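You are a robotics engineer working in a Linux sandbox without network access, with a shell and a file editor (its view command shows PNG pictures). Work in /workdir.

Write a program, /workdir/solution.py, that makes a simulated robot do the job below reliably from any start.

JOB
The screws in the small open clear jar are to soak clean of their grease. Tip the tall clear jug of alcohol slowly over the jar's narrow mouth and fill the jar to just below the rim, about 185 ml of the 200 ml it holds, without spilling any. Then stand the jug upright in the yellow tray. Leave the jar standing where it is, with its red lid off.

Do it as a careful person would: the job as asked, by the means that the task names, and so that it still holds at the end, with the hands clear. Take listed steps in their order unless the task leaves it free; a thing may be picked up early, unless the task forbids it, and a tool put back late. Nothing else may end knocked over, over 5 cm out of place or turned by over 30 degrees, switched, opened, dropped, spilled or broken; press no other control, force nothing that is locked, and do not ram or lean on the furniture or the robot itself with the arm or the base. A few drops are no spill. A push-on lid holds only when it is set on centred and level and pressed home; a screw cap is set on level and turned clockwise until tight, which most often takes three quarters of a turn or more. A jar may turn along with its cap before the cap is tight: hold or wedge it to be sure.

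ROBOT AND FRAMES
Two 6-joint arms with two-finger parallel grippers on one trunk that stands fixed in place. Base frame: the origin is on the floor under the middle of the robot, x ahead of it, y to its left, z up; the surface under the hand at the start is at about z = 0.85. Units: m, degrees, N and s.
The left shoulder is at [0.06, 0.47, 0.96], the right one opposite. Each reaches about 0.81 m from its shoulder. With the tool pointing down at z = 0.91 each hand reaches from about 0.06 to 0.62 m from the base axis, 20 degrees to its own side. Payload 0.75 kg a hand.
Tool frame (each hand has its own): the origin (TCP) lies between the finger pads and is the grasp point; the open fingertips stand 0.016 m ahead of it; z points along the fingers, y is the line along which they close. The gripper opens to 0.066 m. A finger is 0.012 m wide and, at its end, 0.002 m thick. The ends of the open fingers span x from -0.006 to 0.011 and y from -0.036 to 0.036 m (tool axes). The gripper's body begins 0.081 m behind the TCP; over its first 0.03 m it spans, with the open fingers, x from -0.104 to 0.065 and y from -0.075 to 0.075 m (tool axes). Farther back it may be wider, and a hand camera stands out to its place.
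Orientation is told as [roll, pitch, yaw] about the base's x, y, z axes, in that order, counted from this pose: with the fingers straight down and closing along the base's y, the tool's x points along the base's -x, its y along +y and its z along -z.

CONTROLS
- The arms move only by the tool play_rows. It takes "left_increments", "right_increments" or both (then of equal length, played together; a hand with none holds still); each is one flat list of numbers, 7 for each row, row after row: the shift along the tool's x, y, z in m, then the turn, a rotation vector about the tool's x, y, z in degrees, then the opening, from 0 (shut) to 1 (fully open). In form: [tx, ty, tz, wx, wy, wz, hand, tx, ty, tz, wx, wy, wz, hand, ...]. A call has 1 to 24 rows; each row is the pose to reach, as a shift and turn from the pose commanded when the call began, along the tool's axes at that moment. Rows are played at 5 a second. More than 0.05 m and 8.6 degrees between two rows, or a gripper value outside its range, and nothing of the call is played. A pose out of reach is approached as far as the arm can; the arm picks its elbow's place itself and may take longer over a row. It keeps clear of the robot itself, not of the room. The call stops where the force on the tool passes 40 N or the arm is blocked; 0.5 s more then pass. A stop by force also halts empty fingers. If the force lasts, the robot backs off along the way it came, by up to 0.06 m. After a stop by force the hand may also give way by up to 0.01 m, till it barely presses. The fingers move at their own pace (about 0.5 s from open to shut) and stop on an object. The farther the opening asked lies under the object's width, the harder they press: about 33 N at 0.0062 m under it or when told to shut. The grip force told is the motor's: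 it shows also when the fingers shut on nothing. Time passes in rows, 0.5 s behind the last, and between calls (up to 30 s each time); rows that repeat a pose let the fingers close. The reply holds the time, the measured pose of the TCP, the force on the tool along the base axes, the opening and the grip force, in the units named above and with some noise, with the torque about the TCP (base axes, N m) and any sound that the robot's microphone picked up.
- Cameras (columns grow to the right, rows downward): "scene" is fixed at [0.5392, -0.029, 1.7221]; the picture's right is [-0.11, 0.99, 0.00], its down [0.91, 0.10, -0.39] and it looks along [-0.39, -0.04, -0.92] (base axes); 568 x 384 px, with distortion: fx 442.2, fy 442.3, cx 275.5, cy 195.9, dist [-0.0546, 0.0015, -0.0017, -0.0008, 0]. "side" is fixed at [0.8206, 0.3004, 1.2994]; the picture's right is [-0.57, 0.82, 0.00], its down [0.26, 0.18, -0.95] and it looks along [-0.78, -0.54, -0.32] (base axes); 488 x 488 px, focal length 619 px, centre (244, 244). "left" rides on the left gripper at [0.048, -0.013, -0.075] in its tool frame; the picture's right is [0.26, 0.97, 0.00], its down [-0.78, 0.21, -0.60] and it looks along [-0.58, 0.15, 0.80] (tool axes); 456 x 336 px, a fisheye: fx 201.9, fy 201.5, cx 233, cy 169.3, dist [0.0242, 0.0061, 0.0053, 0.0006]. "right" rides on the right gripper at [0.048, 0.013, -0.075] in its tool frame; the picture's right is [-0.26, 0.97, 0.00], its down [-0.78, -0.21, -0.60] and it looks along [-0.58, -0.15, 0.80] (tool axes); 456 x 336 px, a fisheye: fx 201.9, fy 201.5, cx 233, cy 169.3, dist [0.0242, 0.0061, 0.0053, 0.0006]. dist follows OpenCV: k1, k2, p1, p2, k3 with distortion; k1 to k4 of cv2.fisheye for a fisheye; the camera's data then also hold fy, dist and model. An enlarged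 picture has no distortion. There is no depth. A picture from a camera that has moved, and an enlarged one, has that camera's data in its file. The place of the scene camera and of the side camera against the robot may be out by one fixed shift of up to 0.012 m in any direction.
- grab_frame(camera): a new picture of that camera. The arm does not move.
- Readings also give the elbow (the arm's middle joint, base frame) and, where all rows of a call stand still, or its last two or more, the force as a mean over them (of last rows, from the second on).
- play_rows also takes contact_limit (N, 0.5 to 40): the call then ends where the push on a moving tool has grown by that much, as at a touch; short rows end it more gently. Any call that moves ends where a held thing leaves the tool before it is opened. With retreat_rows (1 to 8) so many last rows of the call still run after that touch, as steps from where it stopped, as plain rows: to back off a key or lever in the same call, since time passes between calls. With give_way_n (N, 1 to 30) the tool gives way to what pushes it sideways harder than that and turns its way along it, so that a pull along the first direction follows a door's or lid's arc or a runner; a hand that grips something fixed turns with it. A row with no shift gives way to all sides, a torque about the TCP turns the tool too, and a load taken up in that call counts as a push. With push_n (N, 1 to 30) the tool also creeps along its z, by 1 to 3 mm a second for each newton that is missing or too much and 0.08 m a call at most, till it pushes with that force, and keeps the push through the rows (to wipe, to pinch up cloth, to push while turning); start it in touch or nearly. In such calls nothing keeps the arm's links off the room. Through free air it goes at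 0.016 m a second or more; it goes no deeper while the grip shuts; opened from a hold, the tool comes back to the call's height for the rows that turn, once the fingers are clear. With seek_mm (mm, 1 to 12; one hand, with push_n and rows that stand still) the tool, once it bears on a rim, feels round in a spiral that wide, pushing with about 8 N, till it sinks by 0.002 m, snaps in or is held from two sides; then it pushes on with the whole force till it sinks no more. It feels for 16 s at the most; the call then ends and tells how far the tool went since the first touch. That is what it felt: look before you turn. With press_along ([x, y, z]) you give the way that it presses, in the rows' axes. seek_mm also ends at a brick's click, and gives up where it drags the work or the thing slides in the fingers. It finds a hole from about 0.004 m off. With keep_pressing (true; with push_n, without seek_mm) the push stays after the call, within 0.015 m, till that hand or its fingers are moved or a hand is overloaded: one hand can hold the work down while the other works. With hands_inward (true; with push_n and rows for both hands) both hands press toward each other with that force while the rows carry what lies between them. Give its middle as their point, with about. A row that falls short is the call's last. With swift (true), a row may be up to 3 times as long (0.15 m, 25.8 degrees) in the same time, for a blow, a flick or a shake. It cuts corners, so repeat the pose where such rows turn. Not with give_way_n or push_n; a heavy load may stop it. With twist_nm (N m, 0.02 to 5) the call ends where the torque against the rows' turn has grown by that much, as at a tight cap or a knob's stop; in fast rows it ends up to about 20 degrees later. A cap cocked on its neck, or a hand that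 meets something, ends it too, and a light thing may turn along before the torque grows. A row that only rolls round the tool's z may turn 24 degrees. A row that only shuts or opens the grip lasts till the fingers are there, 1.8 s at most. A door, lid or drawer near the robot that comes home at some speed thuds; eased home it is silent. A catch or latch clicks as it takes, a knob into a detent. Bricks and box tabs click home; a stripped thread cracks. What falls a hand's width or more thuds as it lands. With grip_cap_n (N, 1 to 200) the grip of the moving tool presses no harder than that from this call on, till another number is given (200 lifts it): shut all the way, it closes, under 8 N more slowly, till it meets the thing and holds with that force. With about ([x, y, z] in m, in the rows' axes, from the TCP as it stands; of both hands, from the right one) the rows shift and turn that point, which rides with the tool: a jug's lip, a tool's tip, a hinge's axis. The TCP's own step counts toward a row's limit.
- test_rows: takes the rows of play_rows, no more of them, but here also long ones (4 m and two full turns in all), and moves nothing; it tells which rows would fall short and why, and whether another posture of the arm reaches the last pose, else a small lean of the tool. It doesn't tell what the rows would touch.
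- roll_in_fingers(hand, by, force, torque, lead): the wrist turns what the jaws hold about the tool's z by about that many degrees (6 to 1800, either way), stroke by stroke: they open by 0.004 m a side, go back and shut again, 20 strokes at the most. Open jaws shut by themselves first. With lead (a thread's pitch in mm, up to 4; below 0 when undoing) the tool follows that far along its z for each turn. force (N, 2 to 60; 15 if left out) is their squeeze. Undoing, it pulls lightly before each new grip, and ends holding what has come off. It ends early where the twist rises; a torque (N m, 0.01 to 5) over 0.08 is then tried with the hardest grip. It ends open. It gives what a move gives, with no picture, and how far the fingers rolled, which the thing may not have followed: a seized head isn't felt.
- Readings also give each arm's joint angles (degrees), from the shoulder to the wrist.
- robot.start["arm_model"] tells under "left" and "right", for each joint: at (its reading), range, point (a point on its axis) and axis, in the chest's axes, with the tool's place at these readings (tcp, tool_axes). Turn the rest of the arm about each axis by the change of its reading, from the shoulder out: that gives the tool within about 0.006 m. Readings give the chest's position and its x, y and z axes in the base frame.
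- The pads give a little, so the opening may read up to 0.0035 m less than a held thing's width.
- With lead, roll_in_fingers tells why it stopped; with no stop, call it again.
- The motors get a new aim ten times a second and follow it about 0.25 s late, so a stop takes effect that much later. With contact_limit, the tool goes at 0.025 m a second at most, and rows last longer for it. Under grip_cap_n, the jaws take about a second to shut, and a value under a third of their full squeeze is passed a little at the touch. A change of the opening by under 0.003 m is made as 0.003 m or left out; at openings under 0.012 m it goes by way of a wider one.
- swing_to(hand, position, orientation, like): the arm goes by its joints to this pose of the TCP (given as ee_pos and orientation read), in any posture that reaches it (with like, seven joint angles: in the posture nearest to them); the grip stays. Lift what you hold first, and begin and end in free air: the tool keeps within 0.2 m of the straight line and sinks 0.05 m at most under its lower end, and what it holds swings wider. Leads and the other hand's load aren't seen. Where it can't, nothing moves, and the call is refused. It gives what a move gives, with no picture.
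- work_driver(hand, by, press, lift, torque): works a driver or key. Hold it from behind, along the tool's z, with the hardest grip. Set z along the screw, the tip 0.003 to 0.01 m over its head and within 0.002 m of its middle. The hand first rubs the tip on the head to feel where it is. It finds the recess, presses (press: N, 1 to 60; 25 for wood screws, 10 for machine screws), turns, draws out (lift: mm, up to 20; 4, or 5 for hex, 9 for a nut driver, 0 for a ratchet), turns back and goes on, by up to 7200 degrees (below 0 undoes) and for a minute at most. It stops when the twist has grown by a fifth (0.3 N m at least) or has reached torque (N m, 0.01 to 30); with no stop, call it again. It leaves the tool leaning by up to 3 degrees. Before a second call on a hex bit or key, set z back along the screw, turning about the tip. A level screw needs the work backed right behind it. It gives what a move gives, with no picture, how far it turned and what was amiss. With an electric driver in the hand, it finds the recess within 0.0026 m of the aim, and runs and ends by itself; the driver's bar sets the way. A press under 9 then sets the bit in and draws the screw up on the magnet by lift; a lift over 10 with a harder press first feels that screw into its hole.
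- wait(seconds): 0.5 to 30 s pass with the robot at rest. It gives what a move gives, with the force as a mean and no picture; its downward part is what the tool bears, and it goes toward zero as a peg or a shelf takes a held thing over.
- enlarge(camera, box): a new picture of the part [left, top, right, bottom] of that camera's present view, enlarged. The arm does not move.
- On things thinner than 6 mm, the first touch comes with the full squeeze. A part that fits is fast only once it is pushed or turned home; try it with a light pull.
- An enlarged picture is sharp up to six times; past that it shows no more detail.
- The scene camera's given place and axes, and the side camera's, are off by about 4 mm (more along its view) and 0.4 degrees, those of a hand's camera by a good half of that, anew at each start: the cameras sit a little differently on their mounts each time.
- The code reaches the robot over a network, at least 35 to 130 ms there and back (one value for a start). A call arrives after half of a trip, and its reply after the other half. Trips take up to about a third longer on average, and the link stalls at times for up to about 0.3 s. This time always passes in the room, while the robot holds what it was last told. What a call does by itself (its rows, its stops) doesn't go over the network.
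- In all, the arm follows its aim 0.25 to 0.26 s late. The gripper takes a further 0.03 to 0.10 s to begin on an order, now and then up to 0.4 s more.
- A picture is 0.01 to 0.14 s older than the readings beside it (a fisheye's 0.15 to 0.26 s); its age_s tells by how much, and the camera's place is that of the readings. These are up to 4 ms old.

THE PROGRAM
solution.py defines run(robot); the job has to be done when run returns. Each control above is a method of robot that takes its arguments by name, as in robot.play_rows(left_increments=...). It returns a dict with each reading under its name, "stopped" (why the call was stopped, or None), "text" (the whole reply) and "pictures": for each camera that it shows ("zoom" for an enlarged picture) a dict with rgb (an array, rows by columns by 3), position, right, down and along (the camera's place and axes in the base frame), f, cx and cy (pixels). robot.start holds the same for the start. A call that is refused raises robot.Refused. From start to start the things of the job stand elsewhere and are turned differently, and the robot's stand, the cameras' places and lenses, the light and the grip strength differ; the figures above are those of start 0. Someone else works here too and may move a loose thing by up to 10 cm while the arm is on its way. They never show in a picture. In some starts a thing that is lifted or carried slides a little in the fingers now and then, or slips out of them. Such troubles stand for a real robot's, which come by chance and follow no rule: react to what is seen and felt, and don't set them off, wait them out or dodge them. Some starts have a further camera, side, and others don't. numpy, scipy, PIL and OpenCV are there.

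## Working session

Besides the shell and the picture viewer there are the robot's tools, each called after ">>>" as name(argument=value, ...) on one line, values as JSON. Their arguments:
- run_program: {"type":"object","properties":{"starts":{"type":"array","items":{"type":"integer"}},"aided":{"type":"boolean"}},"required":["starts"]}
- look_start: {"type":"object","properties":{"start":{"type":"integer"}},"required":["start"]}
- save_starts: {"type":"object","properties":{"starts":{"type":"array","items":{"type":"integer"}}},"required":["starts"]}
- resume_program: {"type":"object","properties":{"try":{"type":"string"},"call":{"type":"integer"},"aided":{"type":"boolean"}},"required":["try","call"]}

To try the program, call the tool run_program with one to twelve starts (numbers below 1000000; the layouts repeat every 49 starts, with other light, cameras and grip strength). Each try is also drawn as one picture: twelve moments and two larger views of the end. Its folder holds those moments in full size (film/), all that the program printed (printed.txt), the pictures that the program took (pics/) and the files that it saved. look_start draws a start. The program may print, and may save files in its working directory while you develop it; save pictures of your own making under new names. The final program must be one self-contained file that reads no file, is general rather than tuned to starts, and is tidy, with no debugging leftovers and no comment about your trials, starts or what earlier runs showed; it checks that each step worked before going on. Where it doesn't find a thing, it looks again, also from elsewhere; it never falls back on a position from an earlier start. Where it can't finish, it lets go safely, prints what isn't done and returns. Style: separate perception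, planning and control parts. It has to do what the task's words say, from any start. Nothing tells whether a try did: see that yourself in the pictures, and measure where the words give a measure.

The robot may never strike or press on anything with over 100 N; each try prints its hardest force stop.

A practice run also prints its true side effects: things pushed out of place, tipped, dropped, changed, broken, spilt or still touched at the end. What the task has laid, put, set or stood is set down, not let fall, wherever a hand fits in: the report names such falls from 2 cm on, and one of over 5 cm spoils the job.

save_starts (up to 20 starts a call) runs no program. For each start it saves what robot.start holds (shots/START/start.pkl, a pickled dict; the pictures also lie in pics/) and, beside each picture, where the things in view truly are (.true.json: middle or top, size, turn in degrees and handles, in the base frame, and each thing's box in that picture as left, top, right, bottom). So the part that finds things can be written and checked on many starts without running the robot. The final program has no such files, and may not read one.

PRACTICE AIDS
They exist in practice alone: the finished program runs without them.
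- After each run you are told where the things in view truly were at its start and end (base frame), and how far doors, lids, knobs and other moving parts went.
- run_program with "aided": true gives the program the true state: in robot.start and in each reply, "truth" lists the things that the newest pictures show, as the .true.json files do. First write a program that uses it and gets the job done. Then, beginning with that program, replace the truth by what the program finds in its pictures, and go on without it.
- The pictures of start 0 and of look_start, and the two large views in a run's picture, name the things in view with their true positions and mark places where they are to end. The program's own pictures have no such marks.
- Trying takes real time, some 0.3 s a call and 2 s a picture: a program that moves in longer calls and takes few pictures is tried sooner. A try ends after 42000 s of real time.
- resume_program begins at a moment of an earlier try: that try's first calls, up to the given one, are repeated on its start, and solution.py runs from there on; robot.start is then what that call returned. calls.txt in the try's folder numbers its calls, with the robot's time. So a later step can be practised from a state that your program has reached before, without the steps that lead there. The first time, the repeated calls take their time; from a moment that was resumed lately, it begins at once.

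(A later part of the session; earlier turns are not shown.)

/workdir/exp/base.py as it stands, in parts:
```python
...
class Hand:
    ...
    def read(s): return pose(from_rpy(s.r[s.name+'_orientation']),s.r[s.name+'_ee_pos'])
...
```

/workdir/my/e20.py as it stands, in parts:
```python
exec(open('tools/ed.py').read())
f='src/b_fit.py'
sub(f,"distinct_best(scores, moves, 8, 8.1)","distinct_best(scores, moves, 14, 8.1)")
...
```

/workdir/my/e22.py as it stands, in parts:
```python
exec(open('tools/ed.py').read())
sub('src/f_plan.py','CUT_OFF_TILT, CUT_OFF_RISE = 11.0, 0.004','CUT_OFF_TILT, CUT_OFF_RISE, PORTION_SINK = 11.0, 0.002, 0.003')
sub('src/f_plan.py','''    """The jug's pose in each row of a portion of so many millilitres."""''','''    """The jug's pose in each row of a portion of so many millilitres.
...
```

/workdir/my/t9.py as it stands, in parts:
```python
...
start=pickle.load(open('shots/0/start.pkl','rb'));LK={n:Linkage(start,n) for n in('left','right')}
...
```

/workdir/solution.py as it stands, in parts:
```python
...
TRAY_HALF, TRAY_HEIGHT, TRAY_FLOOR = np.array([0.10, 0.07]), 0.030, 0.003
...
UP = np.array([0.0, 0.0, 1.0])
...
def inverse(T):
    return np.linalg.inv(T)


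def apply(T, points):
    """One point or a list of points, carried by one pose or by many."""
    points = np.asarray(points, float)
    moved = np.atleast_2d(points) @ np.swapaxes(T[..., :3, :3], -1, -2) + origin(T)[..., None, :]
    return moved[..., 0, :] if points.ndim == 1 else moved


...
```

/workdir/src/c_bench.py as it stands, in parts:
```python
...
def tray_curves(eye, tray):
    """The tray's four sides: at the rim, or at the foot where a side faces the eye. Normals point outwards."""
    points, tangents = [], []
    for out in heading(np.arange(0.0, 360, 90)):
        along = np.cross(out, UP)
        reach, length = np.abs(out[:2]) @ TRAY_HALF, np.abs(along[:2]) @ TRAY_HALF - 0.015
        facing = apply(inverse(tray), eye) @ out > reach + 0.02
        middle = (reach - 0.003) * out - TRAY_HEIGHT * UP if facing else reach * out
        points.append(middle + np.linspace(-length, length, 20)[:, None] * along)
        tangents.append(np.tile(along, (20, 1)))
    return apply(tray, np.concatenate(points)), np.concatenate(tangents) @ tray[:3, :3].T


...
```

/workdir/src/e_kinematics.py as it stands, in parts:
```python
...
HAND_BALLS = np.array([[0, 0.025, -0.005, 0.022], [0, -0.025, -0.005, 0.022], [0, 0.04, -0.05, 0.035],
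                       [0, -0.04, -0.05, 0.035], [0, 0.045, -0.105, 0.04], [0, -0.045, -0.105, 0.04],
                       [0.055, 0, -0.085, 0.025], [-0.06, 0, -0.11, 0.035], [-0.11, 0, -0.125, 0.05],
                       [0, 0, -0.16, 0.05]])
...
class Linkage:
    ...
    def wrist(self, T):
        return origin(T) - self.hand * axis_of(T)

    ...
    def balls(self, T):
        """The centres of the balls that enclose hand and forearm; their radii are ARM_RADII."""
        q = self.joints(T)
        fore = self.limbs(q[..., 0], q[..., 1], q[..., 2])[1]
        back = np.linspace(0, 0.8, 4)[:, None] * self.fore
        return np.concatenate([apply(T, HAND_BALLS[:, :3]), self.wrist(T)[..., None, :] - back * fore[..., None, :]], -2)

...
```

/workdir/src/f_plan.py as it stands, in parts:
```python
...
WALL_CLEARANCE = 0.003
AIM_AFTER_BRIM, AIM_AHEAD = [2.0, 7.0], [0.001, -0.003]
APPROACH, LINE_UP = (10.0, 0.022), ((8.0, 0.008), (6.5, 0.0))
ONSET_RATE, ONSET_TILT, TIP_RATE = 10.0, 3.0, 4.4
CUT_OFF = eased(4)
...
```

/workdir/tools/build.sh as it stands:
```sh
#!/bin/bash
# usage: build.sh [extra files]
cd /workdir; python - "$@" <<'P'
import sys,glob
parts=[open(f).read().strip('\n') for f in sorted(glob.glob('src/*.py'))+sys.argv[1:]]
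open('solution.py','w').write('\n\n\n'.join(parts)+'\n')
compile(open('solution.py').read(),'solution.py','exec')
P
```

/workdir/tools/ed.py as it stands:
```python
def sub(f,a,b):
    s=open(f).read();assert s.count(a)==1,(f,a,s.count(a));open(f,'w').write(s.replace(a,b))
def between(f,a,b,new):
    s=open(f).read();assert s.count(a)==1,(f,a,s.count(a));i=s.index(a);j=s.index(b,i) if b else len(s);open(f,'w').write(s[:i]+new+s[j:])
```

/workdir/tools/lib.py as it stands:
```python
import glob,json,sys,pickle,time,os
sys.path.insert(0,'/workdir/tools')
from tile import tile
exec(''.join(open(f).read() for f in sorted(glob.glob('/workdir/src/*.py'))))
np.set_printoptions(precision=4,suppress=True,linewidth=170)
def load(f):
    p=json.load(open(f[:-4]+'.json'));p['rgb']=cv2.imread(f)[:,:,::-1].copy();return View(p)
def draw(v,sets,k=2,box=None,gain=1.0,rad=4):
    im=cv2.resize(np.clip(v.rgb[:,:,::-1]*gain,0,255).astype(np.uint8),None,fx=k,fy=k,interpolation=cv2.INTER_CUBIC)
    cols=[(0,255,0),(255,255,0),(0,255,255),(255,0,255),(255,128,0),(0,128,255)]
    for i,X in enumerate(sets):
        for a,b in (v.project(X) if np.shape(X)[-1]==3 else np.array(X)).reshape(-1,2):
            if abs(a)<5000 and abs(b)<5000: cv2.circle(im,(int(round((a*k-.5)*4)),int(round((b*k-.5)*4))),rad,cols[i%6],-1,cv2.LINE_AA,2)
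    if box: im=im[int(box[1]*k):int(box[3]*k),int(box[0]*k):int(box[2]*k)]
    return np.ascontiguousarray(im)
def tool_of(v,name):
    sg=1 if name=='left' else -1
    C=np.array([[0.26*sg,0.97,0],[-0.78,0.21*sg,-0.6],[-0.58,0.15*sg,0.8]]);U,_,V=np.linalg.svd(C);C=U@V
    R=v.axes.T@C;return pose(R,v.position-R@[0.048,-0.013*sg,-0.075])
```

```bash
cd /workdir && cat src/j_pour.py src/k_job.py; cat exp/x20.py; cat exp/dev4.py
```

```text
# ================================================================ control: the pour

WANTED_ML, ENOUGH_ML, BRIMFUL_ML = 185.0, 178.0, 198.0
FIRST_PORTION_ML, SAFE_PORTION_ML, DREGS_ML, VOLUME_MARGIN = 115.0, 45.0, 25.0, 5.0
SURFACE_FOUND, LEVEL_FOUND = 0.18, 0.1
FAR, NEAR = 0.032, 0.008


class Filling:
    """What is known of the liquid.

    ml is in the jar, and seen tells whether a camera has confirmed that. totals lists each sighting of the jug's
    level as the millilitres in both vessels and how clearly the level showed.
    """

    def __init__(self):
        self.ml, self.seen, self.run_out, self.totals = 0.0, True, False, []

    def note_surfaces(self, surfaces):
        self.totals += [(jug_volume(depth) + self.ml, clearness) for depth, clearness in surfaces
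                        if clearness > SURFACE_FOUND]

    def in_jug(self):
        """Millilitres in the jug, erring high: then the flow starts late rather than early."""
        totals, clearness = np.array(self.totals).T
        return consensus(totals, 3 / clearness)[0] - self.ml + VOLUME_MARGIN

    def full(self):
        return self.ml >= ENOUGH_ML

    def ended(self):
        return self.full() or self.run_out

    def next_portion(self):
        """First the greater part, then what is missing; only half of that while the level is not seen."""
        if FIRST_PORTION_ML - self.ml > SAFE_PORTION_ML:
            return FIRST_PORTION_ML - self.ml
        missing = WANTED_ML - self.ml
        return missing if self.seen or missing < SAFE_PORTION_ML else missing / 2


class Pour:
    """Tips the jug over the jar while the other hand's camera watches.

    ring is the jar's ring where the pouring arm finds it, seen_ring the same where the watching camera shows it.
    """

    def __init__(self, carrier, filling, failed_yaws):
        self.carrier, self.filling, self.failed_yaws = carrier, filling, failed_yaws
        self.arm, self.watcher = carrier.arm, carrier.other
        self.plan = self.wide = self.ring = self.seen_ring = self.volume = None

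    def brim(self):
        return tilt_holding(self.volume)

    def look_for_jar(self):
        """Takes the jar's new place if the scene camera shows it elsewhere."""
        robot, bench = self.arm.robot, self.carrier.bench
        scene = take_picture(robot, "scene")
        jar = find_jar(scene, lambda point, reach: enlarge(robot, "scene", scene, point, reach))
        if jar is not None and 0.005 < norm(jar - bench.jar) < 0.13:
            bench.jar = jar

    def choose_direction(self):
        carrier, bench = self.carrier, self.carrier.bench
        self.plan = plan_pour(carrier.grip, self.watcher.links, bench.jar + carrier.offset, self.brim(),
                              bench.clutter.room, LEAST_EASE, self.failed_yaws)
        if self.plan is None:
            raise Setback("the jar is out of reach")

    def take_places(self):
        """Brings the jug to its waiting place and the other hand to where it sees the jar."""
        carrier, bench = self.carrier, self.carrier.bench
        carrier.grip = carrier.grip.skewed(self.plan.skew)
        carrier.carry(self.plan.stage)
        self.watcher.swing(self.plan.watch)
        self.wide = take_picture(self.arm.robot, self.watcher.name)
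        ring, share = fit_ring(self.closer(bench.jar, 0.12), standing(bench.jar), 0.075, 0.03, 0.1)
        if share > 0.3:
            ring, share = fit_ring(self.closer(origin(ring), 0.05), ring, 0.006, 0.015, 0.1)
        if share < JAR_FOUND:
            raise Setback("the jar is not where it stood")
        self.ring = standing(bench.jar + carrier.offset)
        self.seen_ring = pose(turn_onto(UP, axis_of(ring)) @ turn(UP, self.plan.yaw), origin(ring))

    def closer(self, point, reach):
        return enlarge(self.arm.robot, self.watcher.name, self.wide, point, reach)

    def sight_from_side(self, reach):
        jug = self.carrier.jug()
        guess = self.seen_ring @ inverse(facing(self.ring, jug)) @ jug
        middle = 0.75 * apply(guess, -0.5 * JUG_HEIGHT * UP) + 0.25 * origin(self.seen_ring)
        zoom = self.closer(middle, 0.095 + reach / 2)
        ring, share = fit_ring(zoom, self.seen_ring)
        if share < 0.35 or norm(origin(ring) - origin(self.seen_ring)) > 0.008:
            raise Setback("the jar has moved")
        return Sighting(zoom, self.seen_ring, guess, reach)

    def sight_from_above(self, sighting, beside, reach):
        bench, yaw = self.carrier.bench, self.plan.yaw
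        middle = bench.jar + turn(UP, yaw) @ sighting.at(beside)[:3] - 0.065 * heading(yaw)
        zoom = enlarge(self.arm.robot, "scene", bench.overview, middle, 0.095 + reach / 2)
        return sighting.from_above(zoom, bench.jar, yaw, beside, reach + 0.008)

    def measure(self, reach):
        """Updates the ring's pose, searching so far from what is expected; tells whether the cameras agree.

        Three cameras and the arm's own readings vote on the lip's sideways offset and on the tilt.
        """
        view = self.carrier.check_hold()
        jug, up = self.carrier.jug(), axis_of(self.ring)
        expected, sighting = lip_state(self.ring, jug), self.sight_from_side(reach)
        if sighting.quality < 0.28 or norm((sighting.at(expected[1]) - expected)[:3]) > reach + 0.004:
            return False
        offsets = [(expected[1], 0.4 * reach), (sighting.state[1], 0.008)]
        tilts = [(expected[3], 0.3 + 40 * reach), (sighting.state[3], 0.9)]
        from_hand = sighting.from_hand(view, jug, up)
        if from_hand is not None:
            offsets.append((from_hand, 0.0026))
        beside, tilt, quality = self.sight_from_above(sighting, expected[1], reach)
        if quality > 0.25:
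            offsets.append((beside, 0.002 if quality > 0.45 else 0.004))
        if quality > 0.45:
            tilts.append((tilt, 0.6))
        beside, agree = consensus(*zip(*offsets))
        state = np.append(sighting.at(beside)[:3], consensus(*zip(*tilts))[0])
        self.ring = ring_for(state, jug, up)
        return bool(agree[2:].any() and agree.sum() > 1)

    def locate(self, reach):
        if not (self.measure(reach) or self.measure(max(reach, 2 * NEAR))):
            raise Setback("the cameras do not agree on where the lip is")

    def line_up(self):
        """Brings the lip down over the mouth, at a tilt safely short of pouring."""
        yaw, brim = self.plan.yaw, self.brim()
        self.carrier.carry(approach_pose(self.ring, yaw, brim))
        self.locate(FAR)
        for short, raised in LINE_UP:
            jug = pouring_pose(self.ring, yaw, brim - short, brim, raised)
            self.arm.move(self.carrier.grip.tool(jug), 0.02, 4.0)
            self.locate(NEAR)
        self.carrier.offset[:2] = (origin(self.ring) - self.carrier.bench.jar)[:2]

    def tilts(self, tools):
        return angle_between(axis_of(self.ring), axis_of(np.asarray(tools) @ self.carrier.grip.held))

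    def take_stock(self, amount, doubt):
        """Books an amount as poured, and puts that right by the level that the watching camera shows."""
        self.volume -= amount
        self.filling.ml += amount
        views = []
        for _ in range(4):
            views.append(self.closer(apply(self.seen_ring, -0.015 * UP), 0.055))
            time.sleep(0.08)
        ml, clearness = jar_content(views, self.seen_ring, self.filling.ml, doubt)
        self.filling.seen = clearness > LEVEL_FOUND
        if self.filling.seen:
            self.filling.ml = ml

    def portion(self, wanted):
        """Pours in one steady move that ends with the flow cut off, reads the level and returns the tool's poses."""
        carrier, start = self.carrier, self.arm.pose
        tools = carrier.grip.tool(plan_portion(self.ring, self.plan.yaw, self.volume, self.tilts(start), wanted))
        if self.arm.links.ease(tools).min() < -2:
            raise Setback("the pour is out of reach")
        try:
            self.arm.follow(tools)
        except Setback:
            amount = max(self.volume - jug_holds(self.tilts(self.arm.pose)), 0.0)
            if carrier.holding():
                self.stop_flow()
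            self.take_stock(amount, 40.0)
            raise
        self.take_stock(poured(self.volume, self.tilts([start, *tools])), 12.0)
        return [start, *tools]

    def stop_flow(self):
        """Tips the jug back about its lip from wherever it is, rising so that its wall stays clear of the jar."""
        up, jug = axis_of(self.ring), self.carrier.jug()
        lip, back = lip_of(jug, up), turn(np.cross(axis_of(jug), up), CUT_OFF_TILT * CUT_OFF)
        self.arm.follow(pose(back, lip - back @ lip + np.outer(0.01 * CUT_OFF, up)) @ self.arm.pose)

    def fill(self):
        """Pours in portions till the level is right or the jug has run out.

        The jug may give in the fingers as it tips, so what is left in it is reckoned from how it sits afterwards.
        """
        for _ in range(5):
            volume = self.volume
            tools = self.portion(self.filling.next_portion())
            self.filling.run_out = self.volume < DREGS_ML
            if self.filling.ended():
                return
            self.locate(NEAR)
            self.volume = volume - poured(volume, self.tilts(tools))
        raise Setback("the level in the jar does not rise")

    def withdraw(self):
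        """Raises the jug off the jar and sends the watching hand away."""
        if self.carrier.holding() and self.ring is not None:
            self.arm.recover()
            self.carrier.track()
            self.carrier.carry(self.plan.stage, checked=False)
        self.watcher.park()

    def run(self):
        """Fills the jar; where the cameras fail to guide the lip, it tries from another direction."""
        for last in (False, False, True):
            self.volume, self.ring = self.filling.in_jug(), None
            self.look_for_jar()
            self.choose_direction()
            try:
                self.take_places()
                self.line_up()
                return self.fill()
            except Setback as setback:
                if isinstance(setback, Slip) or not self.carrier.holding():
                    raise
                self.failed_yaws.append(self.plan.yaw)
                if last or self.filling.ended():
                    raise
                print("Pouring from another direction, because", setback)
            finally:
                self.withdraw()
# ================================================================ control: the job

MOST_LEGS, MOST_SETBACKS = 14, 7
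USUAL_JUG_ML, PLACE_TOLERANCE = 290.0, 0.026


class Job:
    def __init__(self, robot):
        self.robot = robot
        self.arms = {name: Arm(robot, name) for name in ("left", "right")}
        self.filling, self.in_tray, self.dropped = Filling(), False, False
        self.hints, self.failures, self.failed_yaws, self.carrier = [], Counter(), [], None

    def ended(self):
        return self.filling.ended() and self.in_tray

    def step(self):
        """Looks over the bench and, unless the job has ended, takes the jug one leg further."""
        arms = list(self.arms.values())
        bench = survey(self.robot, arms, self.hints)
        self.in_tray = bench.in_tray(bench.jug, -0.008)
        if self.ended():
            return
        brim = tilt_holding(self.filling.in_jug() if self.filling.totals else USUAL_JUG_ML)
        leg = plan_leg([arm.links for arm in arms], bench, brim, self.filling.ended(), self.failures)
        if leg is None:
            raise Setback("no hand reaches far enough")
        other = next(arm for arm in arms if arm.name != leg.name)
        self.carrier, self.in_tray = Carrier(self.arms[leg.name], other, bench), False
        self.travel(leg, self.carrier)

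    def travel(self, leg, carrier):
        """Picks the jug up, pours if the leg says so, and stands it; what fails is noted for the next plan."""
        part = "take"
        try:
            jug = carrier.reach_for(leg.lean, PLACE_TOLERANCE * (1 + 0.3 * sum(self.failures.values())))
            self.filling.note_surfaces(carrier.surfaces)
            if leg.pours and not self.filling.totals:
                raise Setback("the level in the jug does not show")
            carrier.pick_up(jug)
            if leg.pours:
                part = "pour"
                Pour(carrier, self.filling, self.failed_yaws).run()
                part = "take"
            self.hints = [carrier.set_down(carrier.to_tray() if leg.to_tray else carrier.to_spot(leg.spot_costs))]
        except Setback as setback:
            self.failures[part, leg.name, leg.lean] += not (isinstance(setback, Slip) or carrier.lost())
            raise

    def free_hands(self):
        """Stands a jug that is still held on the bench and draws the fingers out; tells whether that worked."""
        carrier = self.carrier
        for _ in range(3):
            self.dropped = self.dropped or bool(carrier and carrier.lost())
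            try:
                if carrier and carrier.holding():
                    carrier.other.park()
                    carrier.arm.recover()
                    carrier.track()
                    carrier.rise()
                    self.hints = [carrier.set_down(carrier.to_spot(checked=False))]
                elif carrier and carrier.round_wall:
                    self.hints = [origin(carrier.jug()) * [1, 1, 0] + (TABLE_Z + JUG_HEIGHT) * UP]
                    carrier.let_go()
                for arm in self.arms.values():
                    arm.park()
                return True
            except Setback as setback:
                print("The hands are not yet free, because", setback)
        return False

    def report(self):
        filling, amount = self.filling, f"about {self.filling.ml:.0f} ml"
        faults = [text for holds, text in (
            (not filling.full(), f"Not done: the jar holds only {amount}."),
            (filling.run_out and not filling.full(), "The jug has no more to give."),
            (filling.ml > BRIMFUL_ML, "Not as asked: the jar is full to the brim and may have run over."),
            (not filling.seen, f"Not confirmed: the level in the jar did not show; {amount} is only reckoned."),
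            (self.dropped, "Not as asked: the jug slipped out of the fingers, and alcohol may have been spilt."),
            (not self.in_tray, "Not done: the jug is not seen standing in the tray.")) if holds]
        print("\n".join(faults) or f"Done: the jar holds {amount} and the jug stands in the tray.")


def run(robot):
    job, setbacks = Job(robot), 0
    for _ in range(MOST_LEGS):
        try:
            job.step()
        except Setback as setback:
            print("A step failed, because", setback)
            setbacks += MOST_SETBACKS / 2 if isinstance(setback, Missing) else 1
            if not job.free_hands() or setbacks >= MOST_SETBACKS:
                break
        if job.ended():
            break
    else:
        job.free_hands()
    job.report()
STYLE=2 if START in (6,28,17,34,22,26) else 1
if STYLE==2: ONSET_RATE,ONSET_TILT,TIP_RATE=14.0,4.0,6.5;AIM_AHEAD=[0.0005,-0.004]
log('style',STYLE)
# ---- dev instrumentation
import time as _time, pickle as _pickle, os as _os, traceback as _tb
np.set_printoptions(precision=4,suppress=True,linewidth=200)
try: START=int(_os.getcwd().split('start')[-1])
except Exception: START=-1
_log=open('log.txt','w');_T=[0.0,0]
def log(*a):
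    print('%5.1f #%d'%tuple(_T),*a,file=_log);_log.flush()
def mm(v): return np.round(np.asarray(v)*1000,1)
def st(s): return '[%5.1f %5.1f %5.1f %5.1f]'%(s[0]*1e3,s[1]*1e3,s[2]*1e3-15.5,s[3])
class Logged:
    def __init__(s,robot): s._r=robot;s.start=robot.start;s.Refused=robot.Refused;s.t0=_time.time();s.last=robot.start
    def __getattr__(s,k):
        def call(**kw):
            r=getattr(s._r,k)(**kw);_T[1]+=1;s.last=r
            if r.get('t'): _T[0]=r['t']
            return r
        return call
def thing(r,name):
    for t in r.get('truth',[]):
        if t['name']==name: return t
def wrap(owner,name,after):
    f=owner[name] if isinstance(owner,dict) else getattr(owner,name)
    def g(*a,**k):
        t=_time.process_time()
        try: r=f(*a,**k)
        except Setback as e:
            log(name,'SETBACK',e);raise
        x=after(r,*a)
        if x is not None: log(name,x,'(%.2fs)'%(_time.process_time()-t))
        return r
    if isinstance(owner,dict): owner[name]=g
    else: setattr(owner,name,g)
G=globals();SAVE=[]
def keep(kind,**k):
    SAVE.append(dict(kind=kind,t=_T[0],n=_T[1],**k))
def dump(): _pickle.dump(SAVE,open('save.pkl','wb'))
def _wet(b,robot):
    for dx in (-0.07,0.07): enlarge(robot,'scene',b.overview,b.jar*[1,1,0]+[dx,0,0.85],0.085);keep('wet',jar=b.jar)
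    dump();return ''
wrap(G,'survey',lambda b,*a:_wet(b,a[0])+f'jug {mm(b.jug)} jar {mm(b.jar)} tray {mm(origin(b.tray))}')
wrap(G,'plan_leg',lambda l,*a:l and f'{l.name} lean {l.lean} pours {l.pours} tray {l.to_tray} cost {l.cost:.1f}')
wrap(G,'search_jug',lambda r,v,g,*a:(keep('fit_jug',guess=g[len(g)//2],fit=r[0],q=r[1]),None if not v.fisheye else f'{mm(origin(r[0])-origin(g[0]))} lean {angle_between(axis_of(r[0]),axis_of(g[0])):.1f} q {r[1]:.2f}')[1])
wrap(G,'jug_surface',lambda r,v,j:(keep('surface',jug=j,r=r),f'{mm(r[0])} V {jug_volume(r[0]):.0f} score {r[1]:.2f}')[1])
wrap(G,'search_held_jug',lambda r,v,g,*a:f'{mm(origin(r[0])-origin(g))} q {r[1]:.2f}')
wrap(G,'find_tray',lambda r,v,*a:f'{mm(origin(r[0]))} share {r[1]:.2f} ')
wrap(Carrier,'track',lambda r,c:(keep('track',jug=c.jug(),tool=c.arm.pose),f'centre {mm(origin(c.grip.held))} axis {np.round(axis_of(c.grip.held),3)} depth {mm(c.grip.depth())} q {c.quality:.2f} gap {c.arm.gap} tilt {angle_between(axis_of(c.jug()),UP):.1f} '+str((thing(c.arm.robot.last,"alcohol jug") or {}).get("tilt","")))[1])
wrap(Carrier,'reach_for',lambda r,c,*a:f'offset {mm(c.offset)} errors {np.round(np.degrees(c.arm.links.errors),1)}')
wrap(Carrier,'set_down',lambda r,c,j:f'at {mm(r)} vs plan {mm(r+c.offset-origin(j))}')
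wrap(Carrier,'let_go',lambda r,c:'')
wrap(Arm,'follow',lambda r,a,p,*k:f'{a.name} n {len(p)} err {mm(origin(a.pose)-origin(p[-1]))} {separation(a.pose,p[-1])[1]:.1f} ease {a.links.ease(np.array(p)).min():.0f} z {a.pose[2,3]:.4f} F {norm(a.robot.last[a.name+"_contact_force"]):.0f}')
wrap(Pour,'take_places',lambda r,p:f'yaw {p.plan.yaw} skew {p.plan.skew} brim {p.brim():.1f} seen {mm(origin(p.seen_ring)-p.carrier.bench.jar)} {axis_of(p.seen_ring)} eye {wrapped(azimuth(p.wide.position-origin(p.seen_ring))-p.plan.yaw):.0f} {norm(p.wide.position-origin(p.seen_ring)):.2f}')
_M={}
def _side(r,p,reach):
    _M.clear();_M['exp']=lip_state(p.ring,p.carrier.jug());_M['obs']=r.state;_M['q']=r.quality
    keep('side',ring=p.seen_ring,exp=_M['exp'],obs=_M['obs'])
wrap(Pour,'sight_from_side',_side)
wrap(Sighting,'from_hand',lambda r,*a:_M.update(hand=r))
wrap(Sighting,'from_above',lambda r,*a:_M.update(above=r))
def _m(r,p,*a):
    jug=p.carrier.jug();s=lip_state(p.ring,jug)
    keep('measure',yaw=p.plan.yaw,held=p.carrier.grip.held,errors=p.arm.links.errors,sag=p.arm.sag,command=p.arm.command,volume=p.volume,wide={k:v for k,v in vars(p.wide).items() if k!='rgb'},jar=p.carrier.bench.jar,ring=p.seen_ring,state=s,jug=jug,myring=p.ring,**_M)
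    sl=np.radians(90-s[3])-JUG_TAPER;c=(s[2]-RING_TO_MOUTH-(JAR_NECK_R+s[0])*np.tan(sl))*np.cos(sl)
    votes='hand '+('-' if _M.get('hand') is None else '%.1f'%(_M['hand']*1e3))+(' above %.1f %.1f q%.2f'%(_M['above'][0]*1e3,*_M['above'][1:]) if 'above' in _M else '')
    true=(thing(p.arm.robot.last,"alcohol jug") or {}).get("tilt","")
    return f'{int(r)} exp {st(_M["exp"])} obs {st(_M["obs"])} q{_M["q"]:.2f} -> {st(s)} gap {c*1e3:.1f} {votes} true {true}'
wrap(Pour,'measure',_m)
def _pp(r,ring,yaw,volume,start,wanted):
    t=angle_between(axis_of(ring),axis_of(r));keep('portion',volume=volume,start=start,wanted=wanted,tilts=t,amount=wanted)
    return f'V {volume:.0f} brim {tilt_holding(volume):.1f} start {start:.1f} peak {t.max():.1f} rows {len(t)} amount {wanted:.0f}'
wrap(G,'plan_portion',_pp)
wrap(G,'jar_content',lambda r,views,ring,exp,doubt:(keep('level',ring=ring,expected=exp,result=r,count=len(views)),dump(),f'expected {exp:.0f} seen {r[0]:.0f} level {np.interp(r[0],JAR_VOLUMES,LEVELS)*1e3:.1f} clear {r[1]:.2f}')[2])
def _withdraw(p):
    if p.carrier.holding() and p.ring is not None:
        p.arm.recover();p.carrier.track();log('tilt after %.1f'%p.tilts(p.arm.pose))
        p.carrier.carry(p.plan.stage,checked=False)
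        p.closer(apply(p.seen_ring,-0.015*UP),0.055);keep('calm',ring=p.seen_ring)
    p.watcher.park()
Pour.withdraw=_withdraw
_play=Arm.play
def _p(a,c):
    q0=a.joints;c0=a.command;_play(a,c)
    SAVE.append(dict(kind='play',t=_T[0],n=_T[1],name=a.name,q0=q0,c0=c0,c=np.array(c),q=a.joints,gap=a.gap,read=a.robot.last[a.name+'_joint angles'],force=a.robot.last[a.name+'_contact_force']))
Arm.play=_p
_run=run
def run(robot):
    robot=Logged(robot)
    try: _run(robot)
    except Exception:
        log(_tb.format_exc());print(_tb.format_exc()[-600:])
    keep('end');dump();log('end real %.0f'%(_time.time()-robot.t0))
```

```bash
cd /workdir && python - <<'P'
exec(open('tools/ed.py').read())
sub('src/f_plan.py','AIM_AFTER_BRIM, AIM_AHEAD = [2.0, 7.0], [0.001, -0.003]','AIM_AFTER_BRIM, AIM_AHEAD = [2.0, 7.0], [0.0005, -0.004]')
sub('src/f_plan.py','ONSET_RATE, ONSET_TILT, TIP_RATE = 10.0, 3.0, 4.4','ONSET_RATE, ONSET_TILT, TIP_RATE = 14.0, 4.0, 6.5')
sub('src/k_job.py','290.0, 0.026','290.0, 0.030')
P
tools/build.sh; python -m pyflakes solution.py 2>&1 | head; python -m pycodestyle --max-line-length=120 solution.py 2>&1 | head -20
awk 'length>120{print FILENAME":"NR": "length}' solution.py
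python - <<'P'
import ast,re
src=open('/workdir/solution.py').read()
t=ast.parse(src)
names=set()
for n in t.body:
    if isinstance(n,(ast.FunctionDef,ast.ClassDef)): names.add(n.name)
    if isinstance(n,ast.ClassDef):
        for m in n.body:
            if isinstance(m,ast.FunctionDef): names.add(m.name)
    if isinstance(n,ast.Assign):
        for x in ast.walk(n.targets[0]):
            if isinstance(x,ast.Name): names.add(x.id)
for n in sorted(names):
    if len(re.findall(r'\b'+n+r'\b',src))<2: print('unused',n)
# attributes only stored
st,ld=set(),set()
for x in ast.walk(t):
    if isinstance(x,ast.Attribute): (st if isinstance(x.ctx,ast.Store) else ld).add(x.attr)
print('attrs never read',st-ld)
for f in ast.walk(t):
    if isinstance(f,ast.FunctionDef):
        used={x.id for x in ast.walk(f) if isinstance(x,ast.Name) and isinstance(x.ctx,ast.Load)}
        for a in f.args.args:
            if a.arg not in used and a.arg not in('self','cls'): print('unused arg',f.name,a.arg)
        for x in ast.walk(f):
            if isinstance(x,ast.Name) and isinstance(x.ctx,ast.Store) and x.id not in used and x.id!='_': print('unused local',f.name,x.id)
P
grep -n -i -E "trial|start [0-9]|debug|TODO|truth|open\(" solution.py; wc solution.py
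```

```text
python3.13: No module named pyflakes
python3.13: No module named pycodestyle
solution.py:795: 121
attrs never read set()
452:    trials = np.linspace(values.min(), values.max(), 60)[:, None]
453:    likeliest = trials[(np.exp(-0.5 * ((trials - values) / doubts) ** 2) / doubts).sum(1).argmax()]
934:    headroom(jugs) tells how much lower the jug could safely be. The way is a cubic curve, improved by random trials,
 1972 11038 91540 solution.py
```

```bash
cd /workdir && python - <<'P'
exec(open('tools/ed.py').read())
sub('src/e_kinematics.py','''        back = np.linspace(0, 0.8, 4)[:, None] * self.fore
        return np.concatenate([apply(T, HAND_BALLS[:, :3]), self.wrist(T)[..., None, :] - back * fore[..., None, :]], -2)''','''        back = np.linspace(0, 0.8, 4)[:, None] * self.fore * fore[..., None, :]
        return np.concatenate([apply(T, HAND_BALLS[:, :3]), self.wrist(T)[..., None, :] - back], -2)''')
sub('src/c_bench.py','''        facing = apply(inverse(tray), eye) @ out > reach + 0.02
        middle = (reach - 0.003) * out - TRAY_HEIGHT * UP if facing else reach * out''','''        faces_eye = apply(inverse(tray), eye) @ out > reach + 0.02
        middle = (reach - 0.003) * out - TRAY_HEIGHT * UP if faces_eye else reach * out''')
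sub('src/b_fit.py','''    trials = np.linspace(values.min(), values.max(), 60)[:, None]
    likeliest = trials[(np.exp(-0.5 * ((trials - values) / doubts) ** 2) / doubts).sum(1).argmax()]''','''    guesses = np.linspace(values.min(), values.max(), 60)[:, None]
    likeliest = guesses[(np.exp(-0.5 * ((guesses - values) / doubts) ** 2) / doubts).sum(1).argmax()]''')
sub('src/f_plan.py','improved by random trials,','improved by random search,')
P
tools/build.sh; awk 'length>120{print FILENAME":"NR": "length}' solution.py; python - <<'P'
import re
s=open('/workdir/solution.py').read()
print([m.start() for m in re.finditer(r'\n\n\n\n',s)])
for m in re.finditer(r'(\n*)(# =====[^\n]*)(\n*)',s): print(len(m.group(1)),m.group(2)[66:],len(m.group(3)))
P
cat my/t9.py | head -30; cp solution.py old/final_021.py; cp -r src old/src_021
```

```text
[]
2  the things 2
2  geometry 2
3  perception: pictures and outline fits 2
3  perception: the jar, by the red ring on its neck 2
3  perception: the jug, by its outline 2
3  perception: the lip over the jar 2
3  perception: the bench as a whole 2
3  perception: the liquid 2
3  planning: the arms 2
3  planning: holding and carrying the jug 2
3  planning: the pour 2
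3  planning: which hand does what 2
3  control: one arm 2
3  control: looking over the bench 2
3  control: the jug in a hand 2
3  control: the pour 2
3  control: the job 2
exec(open('tools/lib.py').read())
class Fake:
    """clutter from the truth"""
    def __init__(s,T):
        s.B=[(np.array(t['centre']),np.array(t['size'][:2])/2,t['yaw']) for t in T if t['name'] not in('alcohol jug','screw jar') and 0.85<t['centre'][2]<0.9]
    def room(s,p):
        d=np.minimum(p[...,0]-0.22,1.0)
        for c,h,y in s.B:
            q=np.abs((p-c)@turn(UP,y))[...,:2]-h;d=np.minimum(d,norm(np.maximum(q,0)))
        return d
def bench_of(s):
    T={}
    for g in glob.glob(f'shots/{s}/pics/*.true.json'):
        for t in json.load(open(g))['things']:
            if 'centre' in t and 'size' in t and 'yaw' in t: T[(t['name'],tuple(t['centre']))]=t
    L=list(T.values());N={t['name']:t for t in L}
    jug=np.array(N['alcohol jug']['centre'])+[0,0,.06];jar=np.array(N['screw jar']['centre']);jar[2]=.917;tr=N['kitting tray']
    return Bench(jug,jar,pose(turn(UP,tr['yaw']),np.array(tr['centre'])+[0,0,.015]),Fake(L),None)
start=pickle.load(open('shots/0/start.pkl','rb'));LK={n:Linkage(start,n) for n in('left','right')}
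def desc(g,w):
    if w is None: return 'X'
    j=w@g.held;f=apply(j,-JUG_HEIGHT*UP)
    return '[%d %d]'%(norm(np.diff(f,axis=0)).sum()*100,(f[:,2].max()-.85)*100)
def elb(g,J): return int(np.degrees(g.links.joints(g.tool(J))[...,2]).min())
if __name__=='__main__':
  for s in map(int,sys.argv[1:]):
    b=bench_of(s);filled=False;out=[];t0=time.time()
    hov=lambda j: shifted(j,-b.headroom(j)*UP)
    for k in range(6):
        leg=plan_leg(list(LK.values()),b,52,filled,Counter())
```

```bash
cd /workdir && timeout 300 python my/t9.py 0 5 22 2>&1 | tail
```

```text
0 R10 c0.8 e31 pour c0.5 sk-20 el43/49 r1.1 eye 100/0.27 [32 12][7 12][6 12] tray e50[21 12] t 2.9
5 L0 c0.4 e25 pour c0.4 sk0 el65/74 r1.8 eye 100/0.31 [13 12][5 12][5 12] tray e40[24 12] t 2.9
22 R10 c3.8 e52 spot 0.32,0.03 e35[35 7] | L0 c2.3 e29 pour c0.9 sk-35 el48/53 r1.0 eye 55/0.23 [31 12][19 12][19 12] spot 0.32,0.03 e41[32 12] | R10 c0.1 e20 tray e46[16 5] t 5.3
```

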